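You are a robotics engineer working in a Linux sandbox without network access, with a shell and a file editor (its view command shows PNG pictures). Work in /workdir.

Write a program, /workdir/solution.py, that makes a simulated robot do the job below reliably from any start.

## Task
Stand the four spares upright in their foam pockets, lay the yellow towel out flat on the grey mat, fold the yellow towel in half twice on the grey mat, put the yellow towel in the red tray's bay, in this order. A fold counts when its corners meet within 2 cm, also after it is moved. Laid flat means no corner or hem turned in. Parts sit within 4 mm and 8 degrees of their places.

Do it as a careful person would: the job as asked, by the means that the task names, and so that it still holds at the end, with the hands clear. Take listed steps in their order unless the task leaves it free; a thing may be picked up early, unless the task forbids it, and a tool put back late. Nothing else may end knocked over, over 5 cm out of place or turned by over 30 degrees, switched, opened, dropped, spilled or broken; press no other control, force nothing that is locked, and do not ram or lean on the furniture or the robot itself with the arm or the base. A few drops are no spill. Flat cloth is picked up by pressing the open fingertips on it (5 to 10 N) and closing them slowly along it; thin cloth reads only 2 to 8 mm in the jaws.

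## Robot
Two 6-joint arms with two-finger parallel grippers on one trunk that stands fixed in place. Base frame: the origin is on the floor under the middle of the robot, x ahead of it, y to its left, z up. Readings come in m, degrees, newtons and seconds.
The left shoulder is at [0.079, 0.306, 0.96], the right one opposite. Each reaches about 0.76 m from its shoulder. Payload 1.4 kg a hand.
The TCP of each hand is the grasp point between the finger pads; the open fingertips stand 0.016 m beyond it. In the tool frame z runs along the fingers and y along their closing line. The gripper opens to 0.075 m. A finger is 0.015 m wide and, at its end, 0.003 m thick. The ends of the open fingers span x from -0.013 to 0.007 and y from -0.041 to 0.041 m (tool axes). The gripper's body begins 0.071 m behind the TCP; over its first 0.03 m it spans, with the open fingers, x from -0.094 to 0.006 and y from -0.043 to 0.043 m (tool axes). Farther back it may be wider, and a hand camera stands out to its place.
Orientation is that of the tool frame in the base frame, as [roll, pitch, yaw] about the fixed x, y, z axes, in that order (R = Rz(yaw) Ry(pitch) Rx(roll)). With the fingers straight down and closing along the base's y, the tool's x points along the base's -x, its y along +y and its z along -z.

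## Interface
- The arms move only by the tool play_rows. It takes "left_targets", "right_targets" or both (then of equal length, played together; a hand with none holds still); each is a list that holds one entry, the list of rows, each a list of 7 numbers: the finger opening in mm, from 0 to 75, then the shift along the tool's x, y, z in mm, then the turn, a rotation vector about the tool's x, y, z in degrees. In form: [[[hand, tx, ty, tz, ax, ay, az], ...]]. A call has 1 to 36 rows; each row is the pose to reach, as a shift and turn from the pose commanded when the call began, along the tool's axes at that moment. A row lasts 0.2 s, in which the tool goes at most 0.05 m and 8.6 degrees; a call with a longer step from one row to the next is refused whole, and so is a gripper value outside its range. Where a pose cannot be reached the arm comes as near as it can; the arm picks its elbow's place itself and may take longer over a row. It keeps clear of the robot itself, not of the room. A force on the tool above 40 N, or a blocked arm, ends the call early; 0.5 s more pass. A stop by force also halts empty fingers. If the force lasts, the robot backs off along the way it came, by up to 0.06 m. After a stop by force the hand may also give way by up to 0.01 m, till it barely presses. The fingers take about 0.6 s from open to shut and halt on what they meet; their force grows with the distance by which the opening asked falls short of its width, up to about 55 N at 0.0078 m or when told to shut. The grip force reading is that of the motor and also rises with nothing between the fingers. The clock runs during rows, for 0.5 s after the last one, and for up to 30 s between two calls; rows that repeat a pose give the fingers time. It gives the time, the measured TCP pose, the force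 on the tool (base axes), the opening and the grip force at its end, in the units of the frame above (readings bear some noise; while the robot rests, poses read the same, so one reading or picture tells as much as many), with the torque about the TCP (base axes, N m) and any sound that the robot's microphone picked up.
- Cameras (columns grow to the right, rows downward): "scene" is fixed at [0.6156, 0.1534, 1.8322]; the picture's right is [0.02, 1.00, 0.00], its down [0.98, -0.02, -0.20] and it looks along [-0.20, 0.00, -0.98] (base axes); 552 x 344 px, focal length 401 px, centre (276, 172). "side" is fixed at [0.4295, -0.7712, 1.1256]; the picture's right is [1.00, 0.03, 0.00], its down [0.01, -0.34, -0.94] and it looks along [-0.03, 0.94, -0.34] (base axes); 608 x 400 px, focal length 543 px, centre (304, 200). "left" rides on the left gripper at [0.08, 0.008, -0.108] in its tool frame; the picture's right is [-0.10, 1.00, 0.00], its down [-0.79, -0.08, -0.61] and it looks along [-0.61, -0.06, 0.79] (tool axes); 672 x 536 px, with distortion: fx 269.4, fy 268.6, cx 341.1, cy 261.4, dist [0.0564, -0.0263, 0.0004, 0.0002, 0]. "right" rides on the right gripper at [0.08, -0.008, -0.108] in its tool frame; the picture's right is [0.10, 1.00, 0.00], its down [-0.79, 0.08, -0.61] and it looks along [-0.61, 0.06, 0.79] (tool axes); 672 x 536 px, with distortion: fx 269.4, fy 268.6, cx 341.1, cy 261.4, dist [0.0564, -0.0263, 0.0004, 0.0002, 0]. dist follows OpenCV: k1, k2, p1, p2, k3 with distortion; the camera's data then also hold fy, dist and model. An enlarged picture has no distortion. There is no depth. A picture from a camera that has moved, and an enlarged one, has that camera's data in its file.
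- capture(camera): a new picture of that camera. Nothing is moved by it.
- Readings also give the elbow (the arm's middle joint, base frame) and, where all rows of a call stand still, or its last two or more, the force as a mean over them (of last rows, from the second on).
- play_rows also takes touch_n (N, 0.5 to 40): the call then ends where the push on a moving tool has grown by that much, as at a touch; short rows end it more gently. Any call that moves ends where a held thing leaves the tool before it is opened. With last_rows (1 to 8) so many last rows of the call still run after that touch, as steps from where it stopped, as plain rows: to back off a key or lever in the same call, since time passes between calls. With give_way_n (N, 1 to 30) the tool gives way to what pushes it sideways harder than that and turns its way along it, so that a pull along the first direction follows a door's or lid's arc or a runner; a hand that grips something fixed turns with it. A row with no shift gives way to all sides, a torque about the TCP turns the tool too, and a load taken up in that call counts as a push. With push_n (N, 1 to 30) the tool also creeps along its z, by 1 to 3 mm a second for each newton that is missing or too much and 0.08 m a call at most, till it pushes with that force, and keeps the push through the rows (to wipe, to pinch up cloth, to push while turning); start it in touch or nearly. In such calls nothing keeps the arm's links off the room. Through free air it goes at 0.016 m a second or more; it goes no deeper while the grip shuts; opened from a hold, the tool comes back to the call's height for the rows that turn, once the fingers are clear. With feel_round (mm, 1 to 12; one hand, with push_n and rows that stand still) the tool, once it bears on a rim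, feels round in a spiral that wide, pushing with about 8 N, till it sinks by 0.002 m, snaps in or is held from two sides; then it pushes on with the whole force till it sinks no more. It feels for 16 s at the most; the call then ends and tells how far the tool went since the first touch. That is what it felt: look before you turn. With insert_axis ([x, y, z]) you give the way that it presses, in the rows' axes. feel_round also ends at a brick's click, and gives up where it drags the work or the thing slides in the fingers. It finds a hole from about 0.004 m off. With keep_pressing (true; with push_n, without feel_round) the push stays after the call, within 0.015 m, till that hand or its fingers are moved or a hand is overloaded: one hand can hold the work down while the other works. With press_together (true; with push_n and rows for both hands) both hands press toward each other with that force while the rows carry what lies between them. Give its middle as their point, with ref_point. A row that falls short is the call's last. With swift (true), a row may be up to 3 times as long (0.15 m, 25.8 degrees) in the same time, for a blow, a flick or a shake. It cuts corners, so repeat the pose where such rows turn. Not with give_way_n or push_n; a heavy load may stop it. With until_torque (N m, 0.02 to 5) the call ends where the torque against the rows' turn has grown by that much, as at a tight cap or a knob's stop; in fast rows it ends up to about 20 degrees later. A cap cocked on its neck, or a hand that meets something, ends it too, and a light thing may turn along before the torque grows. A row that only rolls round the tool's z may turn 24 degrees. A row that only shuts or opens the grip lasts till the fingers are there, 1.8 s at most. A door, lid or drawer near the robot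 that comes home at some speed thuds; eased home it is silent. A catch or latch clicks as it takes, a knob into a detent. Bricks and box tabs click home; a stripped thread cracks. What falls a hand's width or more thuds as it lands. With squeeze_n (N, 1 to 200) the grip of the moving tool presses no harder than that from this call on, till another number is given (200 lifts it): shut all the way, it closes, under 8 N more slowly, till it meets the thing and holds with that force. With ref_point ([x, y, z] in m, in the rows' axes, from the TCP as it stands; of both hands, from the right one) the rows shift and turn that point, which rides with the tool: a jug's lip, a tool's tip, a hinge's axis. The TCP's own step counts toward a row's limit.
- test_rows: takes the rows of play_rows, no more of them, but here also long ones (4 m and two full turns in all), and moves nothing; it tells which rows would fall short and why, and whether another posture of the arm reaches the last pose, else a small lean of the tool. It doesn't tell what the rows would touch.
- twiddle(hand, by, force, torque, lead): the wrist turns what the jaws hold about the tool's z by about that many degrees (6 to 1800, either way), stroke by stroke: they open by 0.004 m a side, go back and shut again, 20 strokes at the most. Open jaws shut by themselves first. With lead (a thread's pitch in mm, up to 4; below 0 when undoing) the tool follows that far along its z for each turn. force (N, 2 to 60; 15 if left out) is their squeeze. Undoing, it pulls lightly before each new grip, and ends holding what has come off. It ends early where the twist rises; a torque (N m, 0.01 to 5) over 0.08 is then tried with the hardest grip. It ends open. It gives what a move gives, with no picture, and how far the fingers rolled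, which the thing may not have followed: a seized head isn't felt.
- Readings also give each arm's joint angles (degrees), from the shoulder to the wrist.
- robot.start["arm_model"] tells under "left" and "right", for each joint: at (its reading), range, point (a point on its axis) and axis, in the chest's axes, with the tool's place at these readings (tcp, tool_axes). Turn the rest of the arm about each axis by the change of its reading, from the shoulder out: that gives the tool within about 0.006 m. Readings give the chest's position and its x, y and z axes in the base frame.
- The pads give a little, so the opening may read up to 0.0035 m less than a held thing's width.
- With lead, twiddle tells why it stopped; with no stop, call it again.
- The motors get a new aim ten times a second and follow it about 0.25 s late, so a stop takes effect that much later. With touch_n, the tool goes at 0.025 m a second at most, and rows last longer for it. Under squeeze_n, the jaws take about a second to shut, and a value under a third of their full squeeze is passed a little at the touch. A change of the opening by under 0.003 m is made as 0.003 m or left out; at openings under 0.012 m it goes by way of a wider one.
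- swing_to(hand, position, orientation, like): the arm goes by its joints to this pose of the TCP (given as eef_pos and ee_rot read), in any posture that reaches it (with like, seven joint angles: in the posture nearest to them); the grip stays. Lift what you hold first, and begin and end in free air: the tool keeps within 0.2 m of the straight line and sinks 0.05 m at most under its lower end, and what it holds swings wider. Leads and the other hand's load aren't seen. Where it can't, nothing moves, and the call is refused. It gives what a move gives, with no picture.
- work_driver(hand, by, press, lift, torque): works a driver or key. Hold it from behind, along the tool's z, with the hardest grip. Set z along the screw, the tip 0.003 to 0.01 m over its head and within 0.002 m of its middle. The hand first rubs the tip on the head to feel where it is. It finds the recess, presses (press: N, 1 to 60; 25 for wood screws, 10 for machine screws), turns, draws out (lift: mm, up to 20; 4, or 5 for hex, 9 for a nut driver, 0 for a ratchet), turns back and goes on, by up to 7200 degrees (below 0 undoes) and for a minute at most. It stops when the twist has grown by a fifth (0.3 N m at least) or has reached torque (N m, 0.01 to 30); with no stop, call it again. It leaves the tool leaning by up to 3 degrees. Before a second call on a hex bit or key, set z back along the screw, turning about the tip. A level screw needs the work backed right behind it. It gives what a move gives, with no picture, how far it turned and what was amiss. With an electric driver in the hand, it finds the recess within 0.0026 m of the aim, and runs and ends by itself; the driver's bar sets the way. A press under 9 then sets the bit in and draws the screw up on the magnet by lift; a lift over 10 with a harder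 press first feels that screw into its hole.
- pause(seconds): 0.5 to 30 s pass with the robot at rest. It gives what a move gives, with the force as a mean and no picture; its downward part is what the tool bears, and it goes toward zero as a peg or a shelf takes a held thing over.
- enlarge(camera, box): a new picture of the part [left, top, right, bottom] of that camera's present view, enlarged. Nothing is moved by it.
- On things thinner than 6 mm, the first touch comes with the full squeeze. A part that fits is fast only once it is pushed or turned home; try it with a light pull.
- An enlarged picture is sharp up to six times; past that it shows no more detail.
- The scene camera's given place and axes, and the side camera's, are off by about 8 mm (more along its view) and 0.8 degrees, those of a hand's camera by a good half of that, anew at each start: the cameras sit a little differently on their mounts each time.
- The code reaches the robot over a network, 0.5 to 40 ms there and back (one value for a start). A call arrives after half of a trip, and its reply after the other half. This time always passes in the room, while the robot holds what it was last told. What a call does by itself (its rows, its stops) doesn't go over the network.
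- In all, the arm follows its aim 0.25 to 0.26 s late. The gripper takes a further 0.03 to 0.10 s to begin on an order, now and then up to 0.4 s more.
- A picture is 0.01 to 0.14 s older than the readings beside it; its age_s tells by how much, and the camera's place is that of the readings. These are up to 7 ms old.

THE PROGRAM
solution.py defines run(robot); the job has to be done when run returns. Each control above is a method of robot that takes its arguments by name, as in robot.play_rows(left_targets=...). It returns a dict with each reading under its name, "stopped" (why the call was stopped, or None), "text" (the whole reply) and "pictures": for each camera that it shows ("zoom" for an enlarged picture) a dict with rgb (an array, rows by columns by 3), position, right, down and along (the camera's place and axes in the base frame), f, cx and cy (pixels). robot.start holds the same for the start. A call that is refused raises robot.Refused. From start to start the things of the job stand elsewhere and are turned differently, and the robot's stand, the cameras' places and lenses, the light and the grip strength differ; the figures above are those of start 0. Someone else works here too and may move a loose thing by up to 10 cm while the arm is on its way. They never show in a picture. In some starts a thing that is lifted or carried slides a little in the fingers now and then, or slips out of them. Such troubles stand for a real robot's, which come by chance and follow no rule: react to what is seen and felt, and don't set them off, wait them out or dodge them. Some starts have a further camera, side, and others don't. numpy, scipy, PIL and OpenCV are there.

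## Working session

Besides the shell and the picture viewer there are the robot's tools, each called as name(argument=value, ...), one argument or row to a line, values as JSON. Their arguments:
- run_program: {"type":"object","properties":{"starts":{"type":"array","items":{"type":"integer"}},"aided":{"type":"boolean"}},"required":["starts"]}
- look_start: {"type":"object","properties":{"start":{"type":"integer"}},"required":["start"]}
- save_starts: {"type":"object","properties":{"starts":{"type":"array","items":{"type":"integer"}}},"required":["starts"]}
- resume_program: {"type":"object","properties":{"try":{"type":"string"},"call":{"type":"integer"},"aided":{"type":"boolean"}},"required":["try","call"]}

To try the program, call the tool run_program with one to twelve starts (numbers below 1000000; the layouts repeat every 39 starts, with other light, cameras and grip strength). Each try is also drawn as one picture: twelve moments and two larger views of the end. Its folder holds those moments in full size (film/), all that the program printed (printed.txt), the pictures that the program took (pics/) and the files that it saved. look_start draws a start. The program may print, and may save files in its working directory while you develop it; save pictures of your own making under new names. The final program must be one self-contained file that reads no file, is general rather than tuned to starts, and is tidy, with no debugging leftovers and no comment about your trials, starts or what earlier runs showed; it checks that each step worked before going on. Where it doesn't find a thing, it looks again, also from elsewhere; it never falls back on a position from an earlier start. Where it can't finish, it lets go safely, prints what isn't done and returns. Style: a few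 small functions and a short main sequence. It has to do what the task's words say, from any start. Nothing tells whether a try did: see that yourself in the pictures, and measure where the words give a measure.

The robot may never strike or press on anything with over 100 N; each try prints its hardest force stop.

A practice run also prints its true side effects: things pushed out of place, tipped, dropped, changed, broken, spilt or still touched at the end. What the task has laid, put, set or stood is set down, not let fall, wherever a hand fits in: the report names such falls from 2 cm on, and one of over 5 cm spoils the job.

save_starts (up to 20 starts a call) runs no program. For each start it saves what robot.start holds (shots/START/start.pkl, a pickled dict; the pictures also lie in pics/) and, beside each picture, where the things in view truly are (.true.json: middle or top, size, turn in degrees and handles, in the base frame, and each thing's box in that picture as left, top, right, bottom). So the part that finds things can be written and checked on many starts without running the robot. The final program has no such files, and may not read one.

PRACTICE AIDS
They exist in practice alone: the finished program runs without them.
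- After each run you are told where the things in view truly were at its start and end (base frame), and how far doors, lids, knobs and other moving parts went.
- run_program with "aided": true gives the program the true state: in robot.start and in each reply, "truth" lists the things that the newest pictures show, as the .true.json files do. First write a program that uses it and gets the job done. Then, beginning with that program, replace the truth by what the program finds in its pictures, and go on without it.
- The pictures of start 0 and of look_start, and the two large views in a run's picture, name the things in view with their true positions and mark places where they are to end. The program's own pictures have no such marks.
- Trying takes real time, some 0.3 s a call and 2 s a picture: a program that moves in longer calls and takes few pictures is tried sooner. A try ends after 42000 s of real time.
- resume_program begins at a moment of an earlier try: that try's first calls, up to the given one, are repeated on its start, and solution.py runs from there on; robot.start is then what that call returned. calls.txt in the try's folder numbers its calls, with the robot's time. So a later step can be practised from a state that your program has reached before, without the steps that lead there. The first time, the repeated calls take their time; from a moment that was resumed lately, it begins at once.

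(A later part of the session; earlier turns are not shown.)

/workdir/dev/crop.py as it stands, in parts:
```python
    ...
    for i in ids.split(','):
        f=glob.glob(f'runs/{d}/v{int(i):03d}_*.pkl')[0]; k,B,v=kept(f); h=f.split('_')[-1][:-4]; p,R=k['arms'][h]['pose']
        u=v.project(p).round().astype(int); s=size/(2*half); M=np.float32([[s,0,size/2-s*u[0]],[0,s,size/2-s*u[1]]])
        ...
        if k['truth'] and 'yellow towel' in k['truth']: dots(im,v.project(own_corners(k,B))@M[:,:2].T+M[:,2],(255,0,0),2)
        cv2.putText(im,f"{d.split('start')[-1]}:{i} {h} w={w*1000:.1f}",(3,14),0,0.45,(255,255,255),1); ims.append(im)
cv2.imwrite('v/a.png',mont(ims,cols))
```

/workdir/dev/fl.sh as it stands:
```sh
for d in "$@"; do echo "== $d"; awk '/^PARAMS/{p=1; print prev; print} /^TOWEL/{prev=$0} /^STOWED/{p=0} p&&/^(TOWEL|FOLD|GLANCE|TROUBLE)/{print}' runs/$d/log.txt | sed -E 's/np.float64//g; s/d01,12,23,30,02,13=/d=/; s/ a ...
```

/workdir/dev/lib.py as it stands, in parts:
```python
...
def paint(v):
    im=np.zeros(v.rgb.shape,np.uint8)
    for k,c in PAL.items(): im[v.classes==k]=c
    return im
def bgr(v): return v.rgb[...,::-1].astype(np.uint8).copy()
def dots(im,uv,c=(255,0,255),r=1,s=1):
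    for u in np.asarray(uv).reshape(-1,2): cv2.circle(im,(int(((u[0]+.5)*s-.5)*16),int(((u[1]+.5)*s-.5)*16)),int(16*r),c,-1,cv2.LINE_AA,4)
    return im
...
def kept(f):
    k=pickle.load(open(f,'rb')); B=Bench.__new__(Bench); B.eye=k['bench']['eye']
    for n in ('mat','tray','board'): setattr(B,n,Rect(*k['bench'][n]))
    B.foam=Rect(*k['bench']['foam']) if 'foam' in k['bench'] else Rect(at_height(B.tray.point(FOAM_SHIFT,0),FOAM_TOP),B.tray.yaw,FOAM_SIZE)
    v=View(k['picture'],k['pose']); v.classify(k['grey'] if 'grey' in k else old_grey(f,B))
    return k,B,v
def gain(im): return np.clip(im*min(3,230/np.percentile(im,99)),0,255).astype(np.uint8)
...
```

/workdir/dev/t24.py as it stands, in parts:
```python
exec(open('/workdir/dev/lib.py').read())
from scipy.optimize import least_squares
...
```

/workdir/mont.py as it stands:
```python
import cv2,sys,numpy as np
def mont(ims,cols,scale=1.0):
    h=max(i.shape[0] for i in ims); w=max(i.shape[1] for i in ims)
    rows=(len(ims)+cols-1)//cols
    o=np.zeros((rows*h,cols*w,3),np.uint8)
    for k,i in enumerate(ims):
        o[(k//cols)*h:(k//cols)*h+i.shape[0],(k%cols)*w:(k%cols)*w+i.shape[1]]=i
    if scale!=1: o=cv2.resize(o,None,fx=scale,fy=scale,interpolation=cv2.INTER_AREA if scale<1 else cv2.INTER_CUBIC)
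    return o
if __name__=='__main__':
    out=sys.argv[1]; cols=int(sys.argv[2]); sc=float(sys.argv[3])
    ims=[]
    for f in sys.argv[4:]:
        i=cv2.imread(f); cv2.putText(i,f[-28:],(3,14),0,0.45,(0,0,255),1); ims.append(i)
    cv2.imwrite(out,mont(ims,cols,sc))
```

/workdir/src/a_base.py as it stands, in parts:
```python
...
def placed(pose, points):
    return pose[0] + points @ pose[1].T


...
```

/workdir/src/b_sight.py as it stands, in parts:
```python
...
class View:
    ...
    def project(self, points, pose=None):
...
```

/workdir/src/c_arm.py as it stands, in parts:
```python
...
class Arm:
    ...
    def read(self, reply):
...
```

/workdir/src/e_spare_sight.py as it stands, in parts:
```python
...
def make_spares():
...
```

```bash
cd /workdir; for k in 0 1 2 3 5 9 12 13 14 19 21 22; do echo "== $k"; sed -E 's/np.float64//g; s/, /,/g; s/ +/ /g' runs/015_start$k/log.txt | awk '/^ line/{l=$0} /^INSERT direct/{print l; print; h=1; next} /^INSERT felt/{s=$0; sub(/t: .*/,"",s); print s; h=1; next} h&&/^SPARE hold/{sub(/.*tilt [0-9.]+ seat/,"   seat"); print; h=0} /^(SHORT|STOP)/{print}' | cut -c1-150; done | head -230
```

```text
== 0
 line 0.55 foam [-0.9 0.3 -1.3] off [-1.4 -0.2 -0.2] rot [-0.1 0.1 -0. ]
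INSERT direct crimp box [1.9 1.7 7.9] [-1.4 -0.2 -0.2]
   seat [0.1 1.6 6.8] True | true tilt 7 foot 0.749 err [ 0.9 1.2 -3.2]
INSERT felt crimp box [4.7 1.8 3.2] 
   seat [ 4.3 1.4 -2.8] False | true tilt 16 foot 0.741 err [ 3.1 -0. -7.8]
 line 0.29 foam [-0.2 0.7 -1.2] off [-0.2 0.6 1.2] rot [ 0. -0.3 0.4]
INSERT direct solder reel [ 0.1 0.5 -0.3] [-0.2 0.6 1.2]
   seat [ 0.2 1. -1.7] True | true tilt 1 foot 0.741 err [ 0.9 0.6 -0.7]
 line 0.46 foam [-1.3 0.5 -1.8] off [-1.3 -0.7 -0.3] rot [-0.4 0.5 0.1]
INSERT direct crimp box [1.4 1.1 7.4] [-1.3 -0.7 -0.3]
   seat [0.1 0.8 6.1] True | true tilt 8 foot 0.748 err [ 0.9 0.3 -2.9]
 line 0.06 foam [-0.6 -0.5 -0.1] off [-0.2 1.3 1.9] rot [-0.1 0.1 0.7]
INSERT direct flux jar [ 0.4 -0.5 11.2] [-0.2 1.3 1.9]
   seat [ 1.3 -1.4 11.6] False | true tilt 1 foot 0.755 err [ 0.9 2.1 -1.8]
INSERT felt flux jar [ 1. 0. 11.5] 
   seat [ 1.5 -1.4 11.7] False | true tilt 1 foot 0.754 err [ 1.2 2.2 -1.7]
 line 0.01 foam [0.2 0.2 0. ] off [-3.1 0.1 1.8] rot [0.2 0.6 0.6]
INSERT direct solder reel [-1. -0.8 10.6] [-3.1 0.1 1.8]
   seat [ 0.3 -0.1 11.5] False | true tilt 1 foot 0.755 err [ 0.6 0.6 -1.5]
INSERT felt solder reel [-1.1 0.1 10.6] 
   seat [ 1. 0.1 10.8] False | true tilt 1 foot 0.755 err [ 0.3 1.8 -2.2]
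== 1
 line 0.08 foam [-1. -0.7 -0.2] off [0.1 1. 0.4] rot [-0.3 -0.1 0.1]
INSERT direct solder reel [ 0.8 1.4 10.8] [0.1 1. 0.4]
   seat [ 0.5 0.8 11.3] False | true tilt 1 foot 0.755 err [-0.3 4.3 -1.7]
INSERT felt solder reel [ 0.7 2.1 11.1] 
   seat [ 0.3 1.3 11.3] False | true tilt 1 foot 0.755 err [-0.5 4.8 -1.7]
 line 0.49 foam [-1. -1.6 -0. ] off [-0.3 0. 1.7] rot [-0.1 -0.4 -0.6]
INSERT direct crimp box [-3.3 -0.2 10.5] [-0.3 0. 1.7]
   seat [-4.4 -1.9 11.3] False | true tilt 1 foot 0.755 err [-2.1 1.5 -1.7]
INSERT felt crimp box [-3.6 0.4 10.6] 
   seat [-4.5 -1.5 11.2] False | true tilt 1 foot 0.754 err [-2.3 1. -1.8]
 line 0.34 foam [-2.1 -1.3 -0.8] off [-0.6 0.5 0.3] rot [-0.5 -0.2 0.5]
INSERT direct solder reel [-0.3 1.2 11.3] [-0.6 0.5 0.3]
   seat [-0.6 -0.3 11.6] False | true tilt 1 foot 0.754 err [ 0.7 -0.8 -1.4]
INSERT felt solder reel [ 0.2 1.7 12.1] 
   seat [-0.5 -0.2 11.7] False | true tilt 1 foot 0.754 err [ 0.8 -0.7 -1.3]
== 2
 line 0.63 foam [-0.8 -1.5 0.1] off [0.6 1.9 1.5] rot [0.3 0.2 0.1]
INSERT direct crimp box [0.2 3.3 9.5] [0.6 1.9 1.5]
   seat [-1. 1. 11.5] False | true tilt 6 foot 0.752 err [-1.1 1.2 0.5]
INSERT felt crimp box [ 1.2 9. -0.2] 
   seat [-0.1 4.2 4.8] False | true tilt 25 foot 0.744 err [-1.2 1.4 -1.2]
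 line 0.08 foam [-0.2 -1.1 -0.4] off [-3.3 -1.2 0.5] rot [-0.3 0.4 0.9]
INSERT direct flux jar [-3.3 -0.5 12.2] [-3.3 -1.2 0.5]
   seat [-1.8 -1. 12.4] False | true tilt 1 foot 0.755 err [ 0.7 -0.3 -0.9]
INSERT felt flux jar [-3.6 0.5 12.9] 
   seat [-1.7 -0.9 12.3] False | true tilt 2 foot 0.754 err [ 0.8 -0.2 -1. ]
STOP stopped in row 17 (right hand): the force on the tool passed its limit at 40 N (the readings are from after th
== 3
 line 0.5 foam [-0.4 -0.5 -1.1] off [0.2 1.9 0.4] rot [0. 0. 1.]
INSERT direct flux jar [ 0.9 -0.7 -0.5] [0.2 1.9 0.4]
   seat [ 6.3 0.8 -6.6] False | true tilt 0 foot 0.741 err [ 7.3 0.7 -6. ]
 line 0.52 foam [-1.5 0.4 -1.6] off [-0.5 0.7 0. ] rot [-0.4 0. 0.9]
INSERT direct flux jar [ 0.7 -1.4 -0.1] [-0.5 0.7 0. ]
   seat [ 0.7 -0.9 -1.3] True | true tilt 1 foot 0.741 err [ 0.8 -1. -0.7]
 line 0.04 foam [-0.6 0. -0. ] off [0.2 0.7 0.8] rot [-0.1 0.1 -0.3]
INSERT direct solder reel [-1. -0.6 10.3] [0.2 0.7 0.8]
   seat [-1. 0.2 10.1] False | true tilt 2 foot 0.754 err [ 0. 1.9 -2.9]
INSERT felt solder reel [-0.5 -0.1 10.3] 
   seat [-1.1 0.1 10.2] False | true tilt 2 foot 0.754 err [-0. 1.8 -2.8]
 line 0.32 foam [-1.6 1.4 -0.2] off [-0.6 0. 2.3] rot [-0.1 0.2 -0.1]
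INSERT direct capacitor [-0.7 0. -0.6] [-0.6 0. 2.3]
   seat [ 1.2 2.7 -3.2] True | true tilt 0 foot 0.741 err [ 2.5 2.3 -2.2]
 line 0.03 foam [-0.9 -0.7 -0.1] off [ 1.2 -1.5 1.3] rot [-0. 0.1 0.6]
INSERT direct crimp box [ 1. -3.3 10.7] [ 1.2 -1.5 1.3]
   seat [ 0.2 -2.7 12.4] False | true tilt 3 foot 0.753 err [ 0.4 -1. 0.4]
INSERT felt crimp box [ 1.4 -2.5 11. ] 
   seat [ 0.2 -2.3 11.6] False | true tilt 5 foot 0.753 err [-0.6 -0.6 -0.4]
 line 0.08 foam [ 1. 0.1 -0. ] off [-1.4 1.1 1.3] rot [-0.4 0.3 0.2]
INSERT direct crimp box [-4.6 0.8 11. ] [-1.4 1.1 1.3]
   seat [-3. 1.4 12. ] False | true tilt 1 foot 0.754 err [-1.8 3.2 -1. ]
INSERT felt crimp box [-4.3 2.4 11.8] 
   seat [-2.8 2.6 11.9] False | true tilt 1 foot 0.755 err [-1.6 4.3 -1.1]
 line 0.07 foam [-0.8 0.3 0.1] off [-0.5 -0.4 3.2] rot [ 0.2 -0.8 -0.1]
INSERT direct crimp box [ 3.6 -0.2 2.9] [-0.5 -0.4 3.2]
   seat [ 2.5 -0.5 4. ] True | true tilt 86 foot 0.753 err [-0.3 -1.8 -7. ]
== 5
 line 0.52 foam [ 1. -1.4 -1.6] off [ 0. -0.3 1.9] rot [-0.1 0.1 0.1]
INSERT direct flux jar [ 0. 1.4 -0.4] [ 0. -0.3 1.9]
   seat [ 0.9 -0.3 -1.6] True | true tilt 1 foot 0.741 err [ 1. 1.4 -1. ]
 line 0.09 foam [-0.5 -1. -0.2] off [-1.6 2.1 1.7] rot [-0.5 0.3 -0.4]
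INSERT direct solder reel [-2.9 2.8 10.9] [-1.6 2.1 1.7]
   seat [-2.7 1.6 11.3] False | true tilt 2 foot 0.754 err [ 0.2 1.5 -1.7]
INSERT felt solder reel [-3. 3.6 11.7] 
   seat [-2.9 1.8 11.6] False | true tilt 2 foot 0.754 err [ 0. 1.7 -1.4]
 line 0.01 foam [-0.1 0.7 -0. ] off [-1.4 -1.6 -0.4] rot [-0.8 0.1 -0.6]
INSERT direct solder reel [-2. -0.3 9.6] [-1.4 -1.6 -0.4]
   seat [-1.8 1.1 10.2] False | true tilt 2 foot 0.754 err [ 1.1 3. -2.8]
INSERT felt solder reel [-1.8 0.1 10.2] 
   seat [-2.4 1. 11.1] False | true tilt 2 foot 0.754 err [ 0.4 2.9 -2. ]
 line 0.15 foam [ 0.4 -0.4 -0.1] off [-1.2 1. 0.4] rot [-0.2 0.1 0.6]
INSERT direct flux jar [-1.2 0.8 10.5] [-1.2 1. 0.4]
   seat [ 0.7 0.3 11.2] False | true tilt 1 foot 0.755 err [ 0.2 3.3 -2.2]
INSERT felt flux jar [-0.6 0.9 11.4] 
   seat [ 0.7 0. 11.5] False | true tilt 1 foot 0.755 err [ 1.2 3. -1.9]
STOP stopped in row 12 (left hand): the arm was blocked (forearm on something outside); the commanded pose is now t
== 9
 line 0.4 foam [ 2.1 -1.9 -0.5] off [-0.9 0.7 0.6] rot [-0.2 0.2 -0.5]
INSERT direct crimp box [-1.6 0.6 -0.5] [-0.9 0.7 0.6]
   seat [ 0.9 -1.9 -2.3] True | true tilt 1 foot 0.741 err [ 2.1 -0.8 -2.3]
 line 0.05 foam [0.1 0.2 0. ] off [2.7 1.4 2.1] rot [ 0.2 -0.3 0.4]
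INSERT direct flux jar [ 1.9 0.1 10.9] [2.7 1.4 2.1]
   seat [ 3.7 0.1 12.7] False | true tilt 1 foot 0.755 err [-2.5 -1.3 -0.6]
INSERT felt flux jar [ 3.8 -1.1 12.4] 
   seat [ 3.9 -0.5 13.2] False | true tilt 0 foot 0.755 err [-2.3 -1.9 -0.1]
 line 0.04 foam [-0.8 0.2 0.1] off [3.1 0.9 2.2] rot [ 0.3 -0.1 -0.4]
INSERT direct flux jar [ 1.6 -0.5 11.3] [3.1 0.9 2.2]
   seat [ 1.8 -0.2 12.1] False | true tilt 1 foot 0.754 err [-2.3 -1.6 -1.2]
INSERT felt flux jar [ 3.3 -1.6 12.4] 
   seat [ 1.9 -1.4 13. ] False | true tilt 1 foot 0.755 err [-2.3 -2.8 -0.4]
 line 0.2 foam [-1.8 -0.5 -1.1] off [-0.1 -0.9 -1.6] rot [-0.3 0.8 -0.2]
INSERT direct solder reel [ 0.6 -1.2 10. ] [-0.1 -0.9 -1.6]
   seat [ 0.3 -2.8 9.3] False | true tilt 5 foot 0.752 err [ 0.7 -2. -2.7]
INSERT felt solder reel [ 2.4 -2.8 10.6] 
   seat [ 0.2 -4.1 10.4] False | true tilt 6 foot 0.752 err [ 0.6 -3.3 -1.6]
 line 0.25 foam [-1.4 -2. -1.4] off [-2.2 -0.5 -1.4] rot [0.3 0.8 0.7]
INSERT direct solder reel [-1.2 -1.3 10.6] [-2.2 -0.5 -1.4]
   seat [-1.4 -2.3 10. ] False | true tilt 2 foot 0.754 err [ 1. -1.5 -3. ]
INSERT felt solder reel [ 0.4 -2.1 11.1] 
   seat [-1.5 -3.5 10.2] False | true tilt 3 foot 0.754 err [ 0.9 -2.7 -2.8]
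 line 0.24 foam [-1.5 -1.1 -1.3] off [-0.8 -0.9 -1.6] rot [-0.4 -0. 0.7]
INSERT direct solder reel [-1.9 -1.4 10.6] [-0.8 -0.9 -1.6]
   seat [-0.8 -2.4 10.1] False | true tilt 2 foot 0.754 err [ 0.6 -1.6 -3. ]
INSERT felt solder reel [-1.3 -0.9 11.4] 
   seat [-1.2 -2.7 10.8] False | true tilt 2 foot 0.754 err [ 0.2 -1.9 -2.2]
 line 0.25 foam [-2.6 -1.8 -0.9] off [ 3.3 -0.2 1.2] rot [ 0.1 -0. 0.1]
INSERT direct solder reel [ 2.3 -0.6 11.4] [ 3.3 -0.2 1.2]
   seat [ 1. -1.8 10.3] False | true tilt 1 foot 0.754 err [ 0.4 -1. -2.7]
INSERT felt solder reel [ 4.3 -2.1 12.1] 
   seat [ 1. -3.1 11.1] False | true tilt 1 foot 0.754 err [ 0.4 -2.3 -1.9]
== 12
 line 0.62 foam [-0.5 -1.5 -1.5] off [3.2 0.7 0.6] rot [ 0.4 -0.5 -0.2]
INSERT direct crimp box [-3.7 -0.1 5.2] [3.2 0.7 0.6]
   seat [ 1.1 -0.5 3.2] False | true tilt 16 foot 0.741 err [ 2.1 -2.8 -2.8]
STOP stopped in row 6 (right hand): the held thing left the tool; the commanded pose is now the measured one
 line 0.25 foam [ 0.3 0.2 -1.3] off [ 0.3 -2.2 1.2] rot [-0.5 0.3 0.3]
INSERT direct solder reel [-0.6 -1.9 11.1] [ 0.3 -2.2 1.2]
   seat [ 0.8 -1.6 11.3] False | true tilt 2 foot 0.754 err [ 2. -2.1 -1.7]
INSERT felt solder reel [ 1.1 -3. 12.1] 
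   seat [ 1.6 -1.8 11.1] False | true tilt 2 foot 0.754 err [ 3.7 -2.3 -1.9]
 line 0.19 foam [-1.4 0.5 -1.2] off [-0.8 -2.9 -0.8] rot [-0.7 0.1 -0.2]
INSERT direct solder reel [-2.4 -3.3 12.1] [-0.8 -2.9 -0.8]
   seat [-3.1 -2.7 11.5] False | true tilt 1 foot 0.754 err [ 0.1 -2.2 -1.5]
INSERT felt solder reel [-1.3 -3.9 13.2] 
   seat [-2.9 -2.9 11.8] False | true tilt 1 foot 0.754 err [ 1.3 -2.5 -1.2]
 line 0.29 foam [-2.4 -1.8 -0.8] off [-0.6 -1.8 1. ] rot [-0.1 0.8 0.4]
INSERT direct solder reel [ 0.1 -1.7 12.2] [-0.6 -1.8 1. ]
   seat [-1.6 -2.2 11.5] False | true tilt 2 foot 0.754 err [-0.5 -2.7 -1.5]
INSERT felt solder reel [ 2.1 -2.4 12.8] 
   seat [-1.6 -3.8 12.4] False | true tilt 2 foot 0.754 err [-0.4 -4.3 -0.5]
== 13
 line 0.48 foam [-0.4 -0.8 -1.5] off [-0. -0.4 -0.6] rot [-0.2 0.3 -0.1]
INSERT direct flux jar [-0.6 0.6 -0.4] [-0. -0.4 -0.6]
   seat [ 5.3 0.3 -6. ] False | true tilt 1 foot 0.741 err [ 6.4 0.8 -5.3]
 line 0.05 foam [-0.8 -0.2 -0.2] off [-1.3 0.8 -0.8] rot [-0.7 -0.2 0.7]
INSERT direct solder reel [-1.2 1.8 10.1] [-1.3 0.8 -0.8]
   seat [-0.5 1.3 11.8] False | true tilt 2 foot 0.754 err [ 0.3 -0.5 -1.2]
INSERT felt solder reel [-0.5 2.3 11.1] 
   seat [-0.5 1.3 12. ] False | true tilt 2 foot 0.754 err [ 0.3 -0.5 -1. ]
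 line 0.03 foam [-1.2 0.9 -0.1] off [-1. -1.4 -0.5] rot [ 0. 0.5 -0.1]
INSERT direct solder reel [-1.5 -1.9 8.9] [-1. -1.4 -0.5]
   seat [-0.9 0.1 10.5] False | true tilt 2 foot 0.754 err [ 0.9 0.2 -2.4]
INSERT felt solder reel [ 0.5 -3.4 10.1] 
   seat [-1. -1.7 11.4] False | true tilt 2 foot 0.754 err [ 0.8 -2.6 -1.6]
 line 0.13 foam [-1.7 -1. -0.1] off [1. 0.3 1.5] rot [ 0. -0.3 -0.2]
INSERT direct crimp box [-0.8 0.4 5.9] [1. 0.3 1.5]
   seat [-2.3 -1.1 5.5] True | true tilt 1 foot 0.755 err [ 1.2 -4.5 -7.5]
== 14
 line 0.37 foam [0.8 1. 0.6] off [-3.3 -0.9 2.5] rot [ 0. 0.7 -0.3]
INSERT direct crimp box [-2.5 -0.8 9.1] [-3.3 -0.9 2.5]
   seat [-1.1 0.3 9.9] False | true tilt 0 foot 0.755 err [ 2.1 1.2 -3. ]
INSERT felt crimp box [2.3 0.6 3.4] 
   seat [2.7 1.9 4. ] True | true tilt 11 foot 0.745 err [ 3.9 1.8 -4. ]
 line 0.22 foam [-0.5 1.1 0.1] off [2.9 2.8 3. ] rot [ 0.3 -0.1 -0.1]
INSERT direct flux jar [ 1.2 1.5 11.5] [2.9 2.8 3. ]
   seat [ 1.6 2.7 12.8] False | true tilt 1 foot 0.754 err [-0.2 1.6 -0.5]
INSERT felt flux jar [ 3. 0.6 12.3] 
   seat [ 1.9 1.8 12.5] False | true tilt 1 foot 0.754 err [ 0.1 0.7 -0.8]
 line 0.06 foam [-1.2 1.2 0.1] off [ 1.5 -2.5 1.3] rot [-0.8 0. 0.3]
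INSERT direct solder reel [ 0.7 -3.1 10.5] [ 1.5 -2.5 1.3]
   seat [ 0.5 -1.8 10.8] False | true tilt 1 foot 0.754 err [ 0.9 3.1 -2.2]
INSERT felt solder reel [ 2.8 -4.4 11.8] 
   seat [ 1. -2.3 11.2] False | true tilt 1 foot 0.755 err [ 1.4 2.6 -1.8]
 line 0.01 foam [-1. -0. -0.1] off [ 0.1 -3.3 0.5] rot [-0.4 0.3 0.2]
INSERT direct solder reel [-0.1 -2.8 9.9] [ 0.1 -3.3 0.5]
   seat [ 0.3 -2.7 10.4] False | true tilt 1 foot 0.755 err [ 1.7 4.2 -2.6]
INSERT felt solder reel [ 2. -4.5 10.8] 
   seat [ 0.5 -3.2 10.6] False | true tilt 1 foot 0.755 err [ 1.9 3.7 -2.4]
== 19
 line 0.64 foam [3.2 0.8 0.3] off [4.9 2.3 3.9] rot [ 0.2 -1.1 -0.5]
INSERT direct crimp box [0.8 1.9 8.5] [4.9 2.3 3.9]
   seat [ 4.3 2.4 12.6] False | true tilt 3 foot 0.753 err [ 0.6 -0.9 0.6]
INSERT felt crimp box [0.7 1.3 8.1] 
   seat [ 4.4 1.9 12.4] False | true tilt 3 foot 0.754 err [ 1.7 -0.5 0.4]
SHORT right ["row 3 (row 3: the arm would meet the robot's body; short by 0.005 m and 0.0 degrees)"]
 line 0.07 foam [-0.1 -1.3 0. ] off [0.4 1.6 2.2] rot [ 0.1 -0.1 0.2]
INSERT direct flux jar [ 0.8 -0.5 13.3] [0.4 1.6 2.2]
   seat [ 1.2 -1.4 13.7] False | true tilt 0 foot 0.755 err [-4.4 -0.6 0.4]
INSERT felt flux jar [ 1.9 0.3 13.7] 
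   seat [ 1.9 -0.9 13.9] False | true tilt 0 foot 0.755 err [-4.7 -0.2 0.5]
 line 0.03 foam [-0.5 -0.6 -0.1] off [1.8 0.3 1.2] rot [-0.7 -0.1 0.5]
INSERT direct solder reel [ 1.2 -1.2 11.4] [1.8 0.3 1.2]
   seat [ 1.4 -1.1 11.4] False | true tilt 0 foot 0.755 err [-3.2 0.7 -1.5]
INSERT felt solder reel [ 1.5 -1.4 11.5] 
   seat [ 1.7 -0.8 11.5] False | true tilt 0 foot 0.755 err [-2.9 0.9 -1.5]
 line 0.08 foam [-0.6 -1.7 -0.2] off [-0.1 0.1 6.8] rot [ 0.4 -1.3 0. ]
INSERT direct capacitor [-3. -0.3 9.3] [-0.1 0.1 6.8]
   seat [-1.6 -1.9 11.7] False | true tilt 2 foot 0.754 err [ 0.9 -3.1 -1.3]
INSERT felt capacitor [-0.7 -0.9 9.5] 
   seat [-0.8 -1.7 8.4] False | true tilt 2 foot 0.754 err [ 1.8 -3. -4.6]
== 21
 line 0.49 foam [-0.8 1.2 -1.3] off [0.1 0. 0.6] rot [-0.5 0.3 0.1]
INSERT direct crimp box [-1.1 0.1 -0. ] [0.1 0. 0.6]
   seat [ 0.3 1.5 -1.9] True | true tilt 0 foot 0.742 err [ 1.2 1.1 -1.9]
 line 0.16 foam [-0.6 -1. -0.4] off [ 0.4 -0.7 1.3] rot [-0.1 -0. 0.6]
INSERT direct flux jar [ 0.9 -0.6 12.7] [ 0.4 -0.7 1.3]
   seat [ 0.4 -1.7 12.7] False | true tilt 1 foot 0.754 err [ 1.4 -1. -0.6]
INSERT felt flux jar [ 2.5 -2.5 12.7] 
   seat [ 0.6 -1.6 12.8] False | true tilt 1 foot 0.754 err [ 1.6 -0.9 -0.5]
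 line 0.08 foam [-1.2 0.7 -0.4] off [ 1.3 -1.1 1. ] rot [0.1 0.1 0.1]
INSERT direct capacitor [ 3.1 -0.7 12.8] [ 1.3 -1.1 1. ]
   seat [ 3. 0. 12.6] False | true tilt 1 foot 0.755 err [ 1. 0.5 -0.4]
INSERT felt capacitor [ 4.4 -2.1 13.1] 
   seat [ 3.1 -1. 12.9] False | true tilt 1 foot 0.755 err [ 1.1 -0.5 -0.1]
== 22
 line 0.58 foam [-1. -1.7 0.6] off [0.5 1.3 1.8] rot [ 0. -0.1 -0.6]
INSERT direct flux jar [-0.9 1.1 13. ] [0.5 1.3 1.8]
   seat [-1.8 0.1 13.1] False | true tilt 1 foot 0.755 err [ 0.2 0.9 -0.3]
```

```bash
cd /workdir; grep -h "INSERT felt" runs/015_start0/log.txt | head -2; grep -n "feel_round" runs/015_start0/calls.txt | head -5 | cut -c1-400; sed -n 1,5p runs/015_start0/calls.txt | cut -c1-200; grep -n -B1 -A1 "feel" runs/015_start21/calls.txt | cut -c1-300 | head -20; cat runs/015_start21/printed.txt
```

```text
INSERT felt crimp box [4.7 1.8 3.2] t: 71.0 | left_eef_pos: [0.1211, 0.5141, 0.9958] | left_ee_rot: [178.8, 0.7, -104.3] | left_force: [0.1, 0.2, 0.0] | left_mean force: [-0.32, -1.89, -1.28] | left_wrist_torque: [0.0, 0.0, -0.04] | left_grip_width: 0.0649 | left_gripper_force: 0.0 | left_joint angles: [-73.6, -1.7, 0.0, 102.6, 78.5, 91.2, 2.1] | left_elbow: [0.0631, 0.3121, 1.2242] | right_eef_pos: [0.3813, -0.1698, 0.7742] | right_ee_rot: [-179.1, 2.1, -178.6] | right_force: [-0.2, 0.4, 1.6] | right_mean force: [0.15, -0.61, 8.25] | right_wrist_torque: [-0.03, -0.11, 0.02] | right_grip_width: 0.0273 | right_gripper_force: 17.1
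INSERT felt flux jar [ 1.   0.  11.5] t: 290.1 | left_eef_pos: [0.1205, 0.5127, 0.9967] | left_ee_rot: [179.6, 1.3, -106.0] | left_force: [0.0, -1.2, -0.9] | left_mean force: [-0.09, -1.25, -0.63] | left_wrist_torque: [0.04, 0.02, 0.02] | left_grip_width: 0.0429 | left_gripper_force: 0.1 | left_joint angles: [-73.9, -2.6, 0.0, 103.1, 78.2, 90.4, 0.2] | left_elbow: [0.0621, 0.308, 1.2239] | right_eef_pos: [0.3805, -0.1171, 0.7843] | right_ee_rot: [-177.5, 0.8, -128.3] | right_force: [2.4, 2.4, 10.7] | right_mean force: [-1.09, 0.18, 9.38] | right_wrist_torque: [-0.1, 0.09, 0.06] | right_grip_width: 0.0407 | right_gripper_force: 27.
1 4.4 s play_rows
2 4.4 s capture
3 11.2 s play_rows
4 11.2 s capture
5 11.3 s capture
Trying again: there is no place for the flux jar as it is held
Trying again: there is no place for the solder reel as it is held
Trying again: there is no place for the capacitor as it is held
```

```bash
cd /workdir; for k in 0 21 9; do echo == $k; grep -E "^   (view .* near|line)|^INSERT" runs/015_start$k/log.txt | awk '/view/{v=$2} /line/{printf "%s:%s ", v, $2} /^INSERT direct/{print $3,$4}'; done
```

```text
== 0
30:0.67 32:0.63 34:0.56 36:0.55 crimp box
86:0.33 88:0.36 90:0.29 solder reel
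122:0.55 124:0.45 126:0.46 128:0.46 crimp box
147:0.17 149:0.1 151:0.06 153:0.06 flux jar
176:0.14 178:0.11 180:0.01 182:0.01 solder reel
== 21
34:0.67 36:0.65 38:0.55 40:0.49 crimp box
67:0.3 69:0.22 71:0.09 73:0.16 flux jar
137:0.14 139:0.06 141:0.04 143:0.08 capacitor [
== 9
30:0.54 32:0.49 34:0.45 36:0.4 crimp box
63:0.24 65:0.02 67:0.04 69:0.05 flux jar
93:0.22 95:0.02 97:0.04 99:0.04 flux jar
138:0.02 140:0.29 142:0.24 144:0.2 solder reel
158:0.32 160:0.34 162:0.26 164:0.25 solder reel
178:0.28 180:0.34 182:0.26 184:0.24 solder reel
198:0.04 200:0.05 202:0.04 204:0.25 solder reel
```

```bash
cd /workdir; cat > dev/t25.py <<'EOF'
exec(open('/workdir/dev/lib.py').read())
S=make_spares(); ims=[]; cols=int(sys.argv[1]); cls=sys.argv[2]=='c'
for spec in sys.argv[3:]:
    d,ids=spec.split(':')
    for i in ids.split(','):
        f=glob.glob(f'runs/{d}/v{int(i):03d}_*.pkl')[0]; k,B,v=kept(f); im=(255*(gain(bgr(v))/255.)**0.7).astype(np.uint8)
        foam=(B.foam.centre,B.foam.axes)
        for s in S: dots(im,v.project(placed(foam,s.rim)),(0,255,0),1)
        cv2.putText(im,f"{d.split('start')[-1]}:{i}",(3,14),0,0.5,(0,0,255),1); ims.append(im)
        if cls: ims.append(paint(v))
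cv2.imwrite('v/a.png',mont(ims,cols))
EOF
python3 dev/t25.py 3 n 015_start0:36,90,153,182 015_start21:73,143 015_start9:69,144,202
```

```text
(no output)
```

View /workdir/v/a.png

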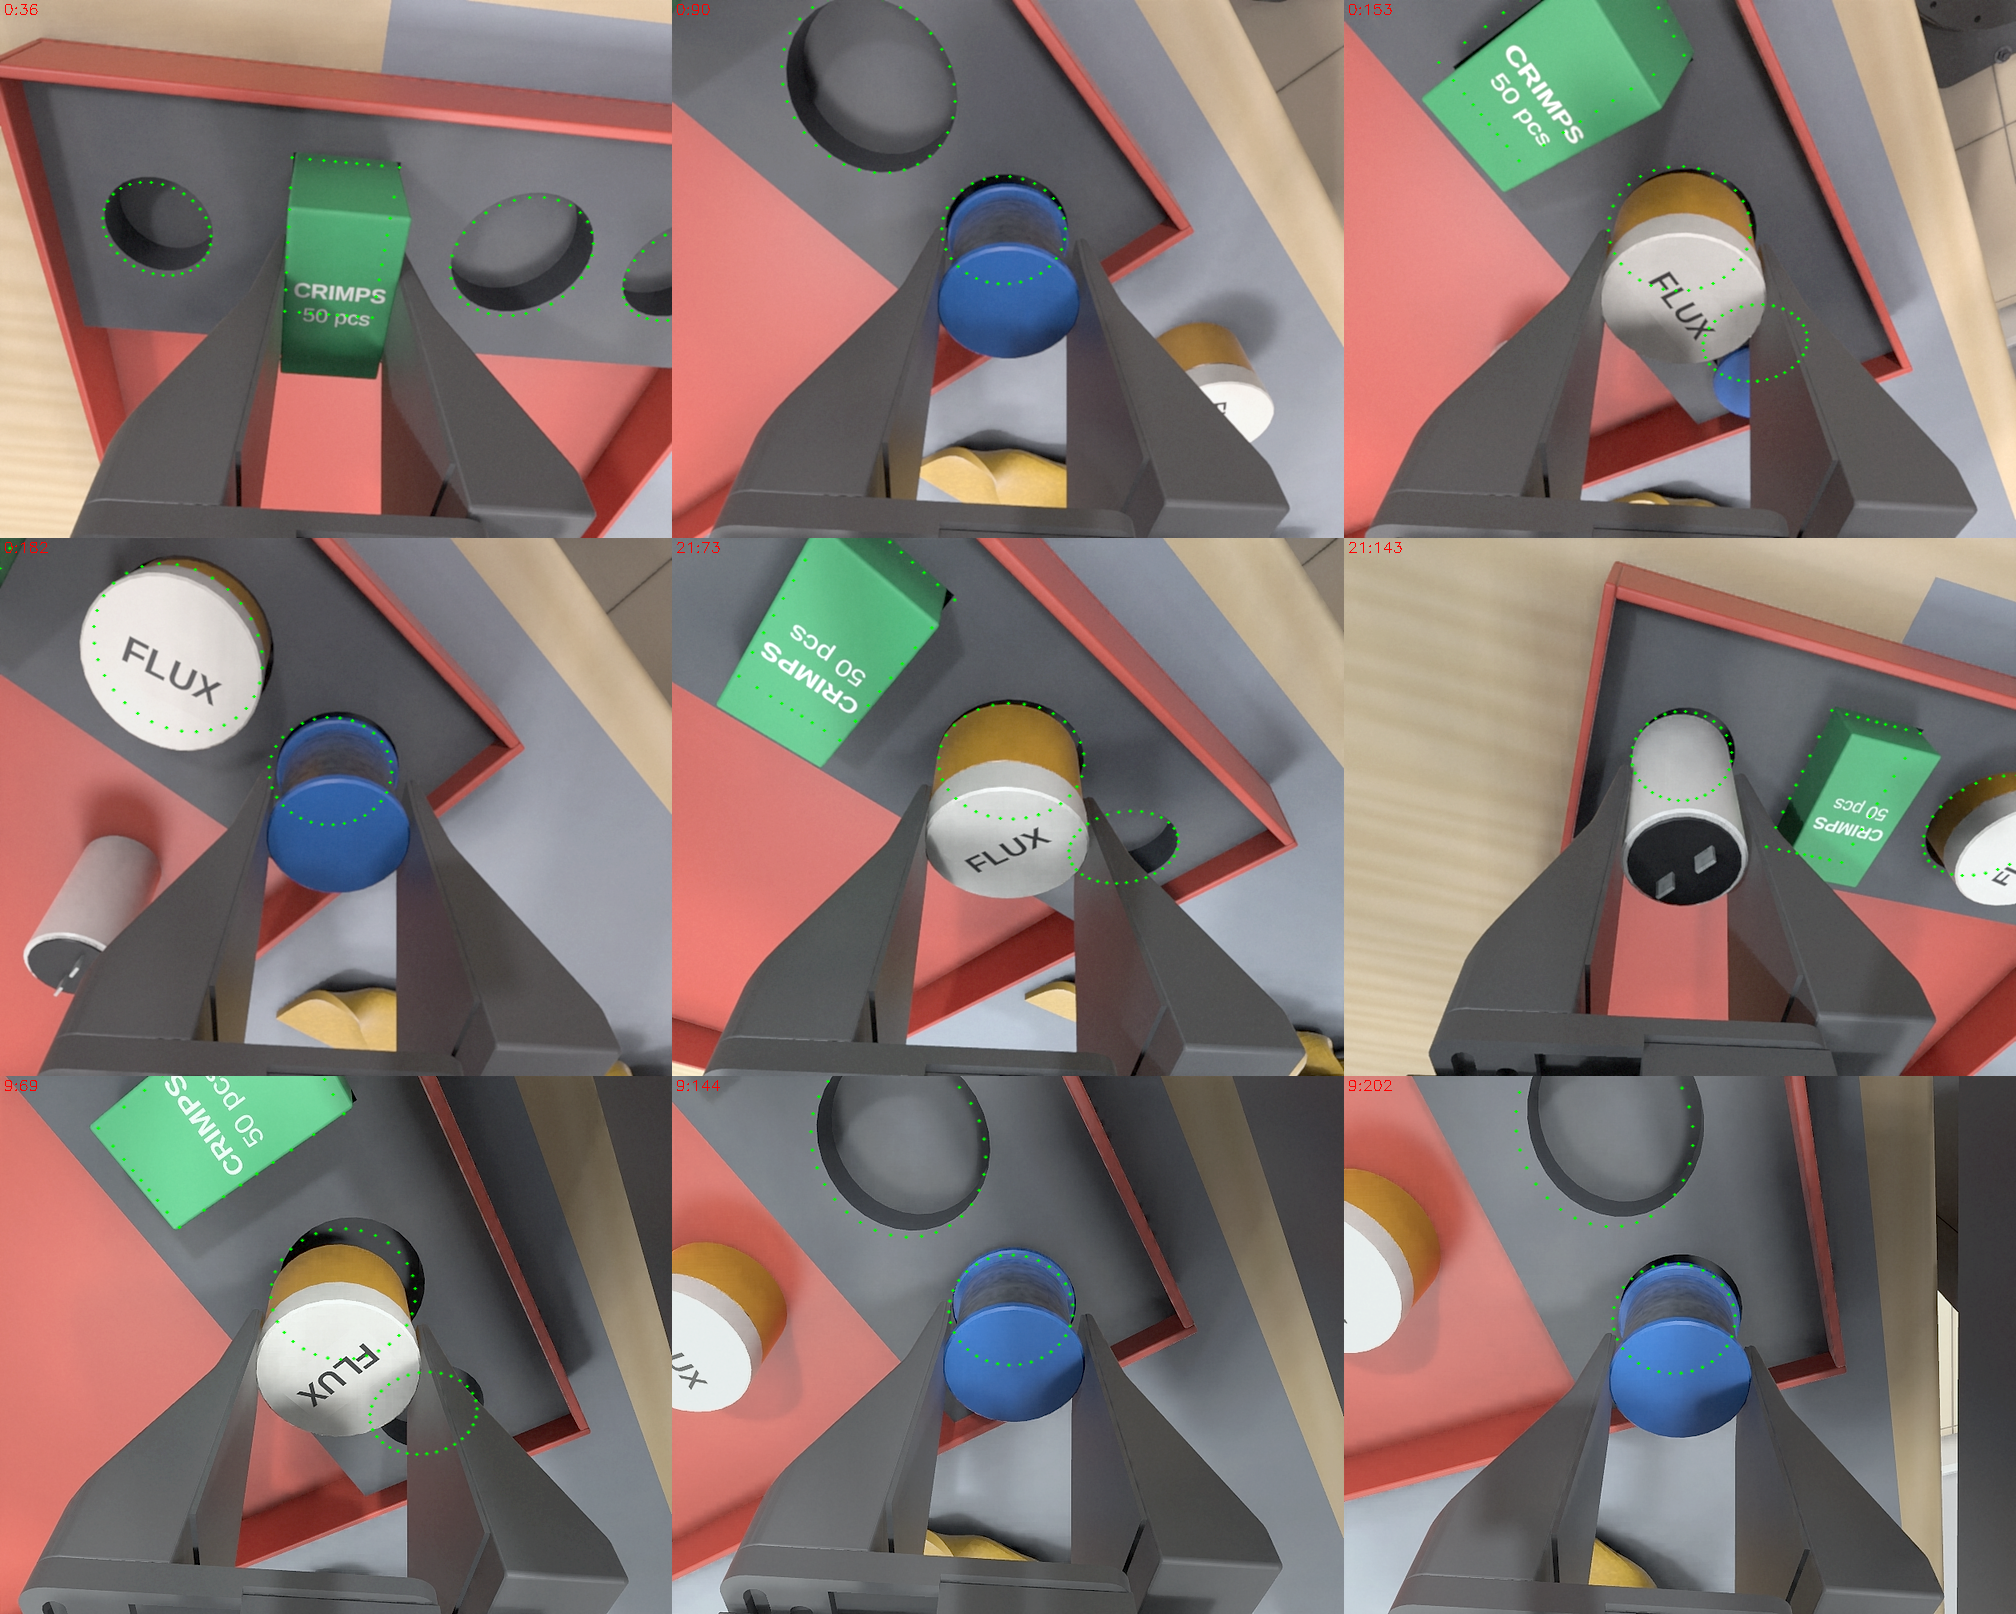

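```bash
cd /workdir; cat > dev/ctx.sh <<'EOF'
# usage: ctx.sh run pattern before after
sed -E 's/np.float64//g; s/, /,/g; s/ +/ /g; s/ dq=.*//' runs/$1/log.txt | grep -v -E "^ (look)" | grep -E -B$3 -A$4 "$2" | cut -c1-175
EOF
echo "--- 1"; sh dev/ctx.sh 015_start1 "TROUBLE.*(round|was seen)" 9 0;  echo "--- 2"; sh dev/ctx.sh 015_start2 "TROUBLE.*(round|capacitor is not)|STOP" 8 1; echo "--- 5"; sh dev/ctx.sh 015_start5 "STOP" 8 4;
```

```text
--- 1
 view 27 right
 view 28 near
 find crimp box [0.2944 0.1013 0.7511] 0 [(0,1.93),(26,1.05),(30,1.04),(90,1.02),(90,1.15),(100,1.35),(80,1.48),(180,1.7)]
SPARE approach crimp box t=55.9 at [0.294 0.101 0.751] tilt 0.0 seat [-40.5 320.4 -6.9] False | true tilt 0 foot 0.735 err [0.8 0.5 0.1]
plan crimp box right pocket price 0.07 tries 1 pick tilt 0 place tilt 0 open 0.020 [ 0.3349 -0.2192 0.758 ]
 t=58.0 right p=[0.2917 0.0999 0.7512] e=[-1.3 0. -2.9] r=[-0.4 0.3 -0.4] tilt=0 F=[-0.9 -0.6 1.1] w=0.0721 g=0.0
 t=58.7 right p=[0.2908 0.0975 0.7468] e=[-2.1 -2.4 -7.2] r=[-0.6 0.3 -0.3] tilt=1 F=[ 2.9 5.9 -1.7] w=0.0721 g=0.0
 grip 59.4 [(0.0749,0.1)] None
 t=61.0 right p=[0.2923 0.0973 0.7979] e=[ 0.2 -0. 1.3] r=[ 0.1 -0.3 -0. ] tilt=0 F=[-0.7 -1.6 -2. ] w=0.0749 g=0.1
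TROUBLE 61.0 the fingers did not get round the crimp box
--
SPARE survey flux jar t=72.9 at [ 0.236 -0.228 0.759] tilt 28.0 seat [-98.3 -67.2 0.5] False | true tilt 16 foot 0.735 err [-352.5 -592. 2.1]
SPARE survey solder reel t=72.9 at [0.295 0.399 0.761] tilt 0.6 seat [-38.9 506.3 2. ] False | true tilt 0 foot 0.744 err [-0.3 0.2 -0. ]
SPARE survey capacitor t=72.9 at [0.354 0.764 0.757] tilt 107.6 seat [ 18.1 1037.5 -10.3] False | true tilt 0 foot 0.744 err [-231.1 298.5 -16.2]
plan flux jar right pocket price 1.35 tries 1 pick tilt 28 place tilt 0 open 0.014 [ 0.3341 -0.1612 0.7587]
 t=77.4 left p=[0.1119 0.5132 0.9767] e=[-0.5 -0.4 -3.3] r=[-0.8 0.2 -0. ] tilt=1 F=[ 0. -1.5 1.4] w=0.0413 g=0.0
 t=81.1 right p=[ 0.2198 -0.2188 0.8084] e=[-2.4 -1.5 -0.6] r=[-0.3 0.7 -0.1] tilt=28 F=[ 0.7 -0.9 1.3] w=0.056 g=0.2
 view 39 right
 view 40 near
 find flux jar [ 0.1948 -0.2239 0.7519] 180 [(0,-0.33),(27,-0.51),(22,-0.4),(90,-0.24),(90,-0.43),(113,-0.21),(63,-0.48),(180,-0.1)]
TROUBLE 81.1 the flux jar is not where it was seen
--- 2
 view 148 near
 find solder reel [0.2792 0.1006 0.7515] 1 [(1,1.8),(20,1.1),(28,1.03),(90,0.73),(54,1.23)]
SPARE approach solder reel t=292.3 at [0.279 0.101 0.751] tilt 0.5 seat [-43.3 128.1 -7.5] False | true tilt 0 foot 0.735 err [ 0.4 -0.2 -0.5]
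plan solder reel right pocket price 0.04 tries 1 pick tilt 1 place tilt 0 open 0.020 [ 0.3225 -0.0275 0.759 ]
 t=294.8 right p=[0.2766 0.0972 0.7471] e=[-0.7 -2.7 -6.4] r=[-0.7 0.6 -0.7] tilt=0 F=[0.3 0. 1.2] w=0.0554 g=0.1
 t=295.6 right p=[0.2752 0.0979 0.7466] e=[-2.1 -2. -6.9] r=[-0.7 0.4 -0.4] tilt=0 F=[ 2.7 3.7 -0.6] w=0.0554 g=0.1
 grip 296.5 [(0.0655,0.1)] None
 t=298.0 right p=[0.2751 0.0965 0.7953] e=[-0.2 -1.2 -1.2] r=[-0.1 0. 0.2] tilt=0 F=[ 0.1 -0.4 -2.2] w=0.0655 g=0.0
TROUBLE 298.0 the fingers did not get round the solder reel
 t=302.4 right p=[ 0.2739 -0.3565 0.9805] e=[1.3 0.2 0.5] r=[-0.3 0.5 -0.1] tilt=1 F=[-2.2 1.8 -2.2] w=0.0655 g=0.0
--
 find solder reel [0.2761 0.1013 0.7553] 13 [(0,1.28),(0,1.42),(13,1.43),(90,0.64),(55,0.67)]
 view 152 zoom
 find capacitor [ 0.5288 -0.4312 0.7507] 90 [(0,0.2),(46,0.7),(51,0.64),(90,1.15),(90,0.73),(84,1.11),(93,0.66),(180,1.03)]
SPARE survey crimp box t=302.4 at [ 0.325 -0.133 0.78 ] tilt 25.3 seat [ 2.5 6.2 22.1] False | true tilt 39 foot 0.741 err [ 1. 3.1 11.1]
SPARE survey flux jar t=302.4 at [ 0.326 -0.081 0.766] tilt 23.2 seat [3.4 0.5 6.9] False | true tilt 24 foot 0.738 err [-0.2 0.4 0.5]
SPARE survey solder reel t=302.4 at [0.276 0.101 0.755] tilt 12.6 seat [-46.4 128.8 -3.7] False | true tilt 0 foot 0.735 err [-2.7 0.4 3.3]
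SPARE survey capacitor t=302.4 at [ 0.529 -0.431 0.751] tilt 90.0 seat [ 207. -237.8 -16.3] False | true tilt 0 foot 0.739 err [ 124.8 -382.4 -16.3]
plan capacitor right lay price 0.49 tries 1 pick tilt 0 place tilt 0 open 0.020 [ 0.4535 -0.1663 0.754 ]
STOP stopped in row 17 (right hand): the force on the tool passed its limit at 40 N (the readings are from after th
 t=309.5 right p=[ 0.5119 -0.4518 0.9247] e=[-16.9 -18.5 132. ] r=[ -6.4 -5.9 -13.4] tilt=9 F=[-6.5 0.7 -1.4] w=0.0511 g=0.1
 view 153 right
 view 154 near
 find capacitor [ 0.5586 -0.4506 0.7519] 92 [(0,-0.51),(8,-0.67),(18,-0.55),(90,-0.24),(90,-0.25),(92,-0.21),(85,-0.31),(180,-0.34)]
TROUBLE 309.5 the capacitor is not where it was seen
 t=313.6 right p=[ 0.2738 -0.3472 0.9783] e=[ 1.2 9.4 -1.7] r=[ 0.9 0.1 -1.4] tilt=1 F=[3.7 0.2 1. ] w=0.0511 g=0.0
--- 5
 find crimp box [0.2885 0.0759 0.7538] 3 [(1,1.28),(3,1.46),(12,1.16),(90,1.04),(90,0.95),(88,1.17),(92,0.97),(180,1.29)]
 view 165 zoom
 find capacitor [0.4305 0.8235 0.7505] 90 [(0,0.26),(45,0.78),(55,0.84),(90,0.88),(90,0.6),(90,0.83),(90,0.54),(180,0.86)]
SPARE survey crimp box t=331.1 at [0.289 0.076 0.754] tilt 3.4 seat [ 1.8 251.9 -4.2] False | true tilt 0 foot 0.735 err [-1.1 0.5 2.8]
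SPARE survey flux jar t=331.1 at [ 0.287 -0.12 0.761] tilt 5.1 seat [ 0.2 -2.1 2.1] True | true tilt 0 foot 0.741 err [-1.3 -0.6 2.7]
SPARE survey solder reel t=331.1 at [ 0.29 -0.063 0.763] tilt 26.1 seat [3.6 0.8 4.2] False | true tilt 26 foot 0.738 err [-0.8 0.4 -0.8]
SPARE survey capacitor t=331.1 at [0.43 0.824 0.751] tilt 90.0 seat [ 143.4 1053.5 -16.5] False | true tilt 90 foot 0.732 err [169.4 465.7 0.5]
plan capacitor left lay price 1.05 tries 62 pick tilt 45 place tilt 45 open 0.020 [0.4739 0.3374 0.75 ]
STOP stopped in row 12 (left hand): the arm was blocked (forearm on something outside); the commanded pose is now t
 t=337.1 left p=[0.338 0.7091 0.9296] e=[ -83.8 -110. 136.2] r=[-16.9 11.6 9.2] tilt=27 F=[-1.8 -2.3 1. ] w=0.0493 g=0.0
 view 166 left
 view 167 near
 find capacitor [0.4434 0.8378 0.7505] 90 [(0,0.43),(37,0.83),(58,0.84),(90,0.88),(90,0.6),(78,0.84),(102,0.55),(180,0.87)]
```

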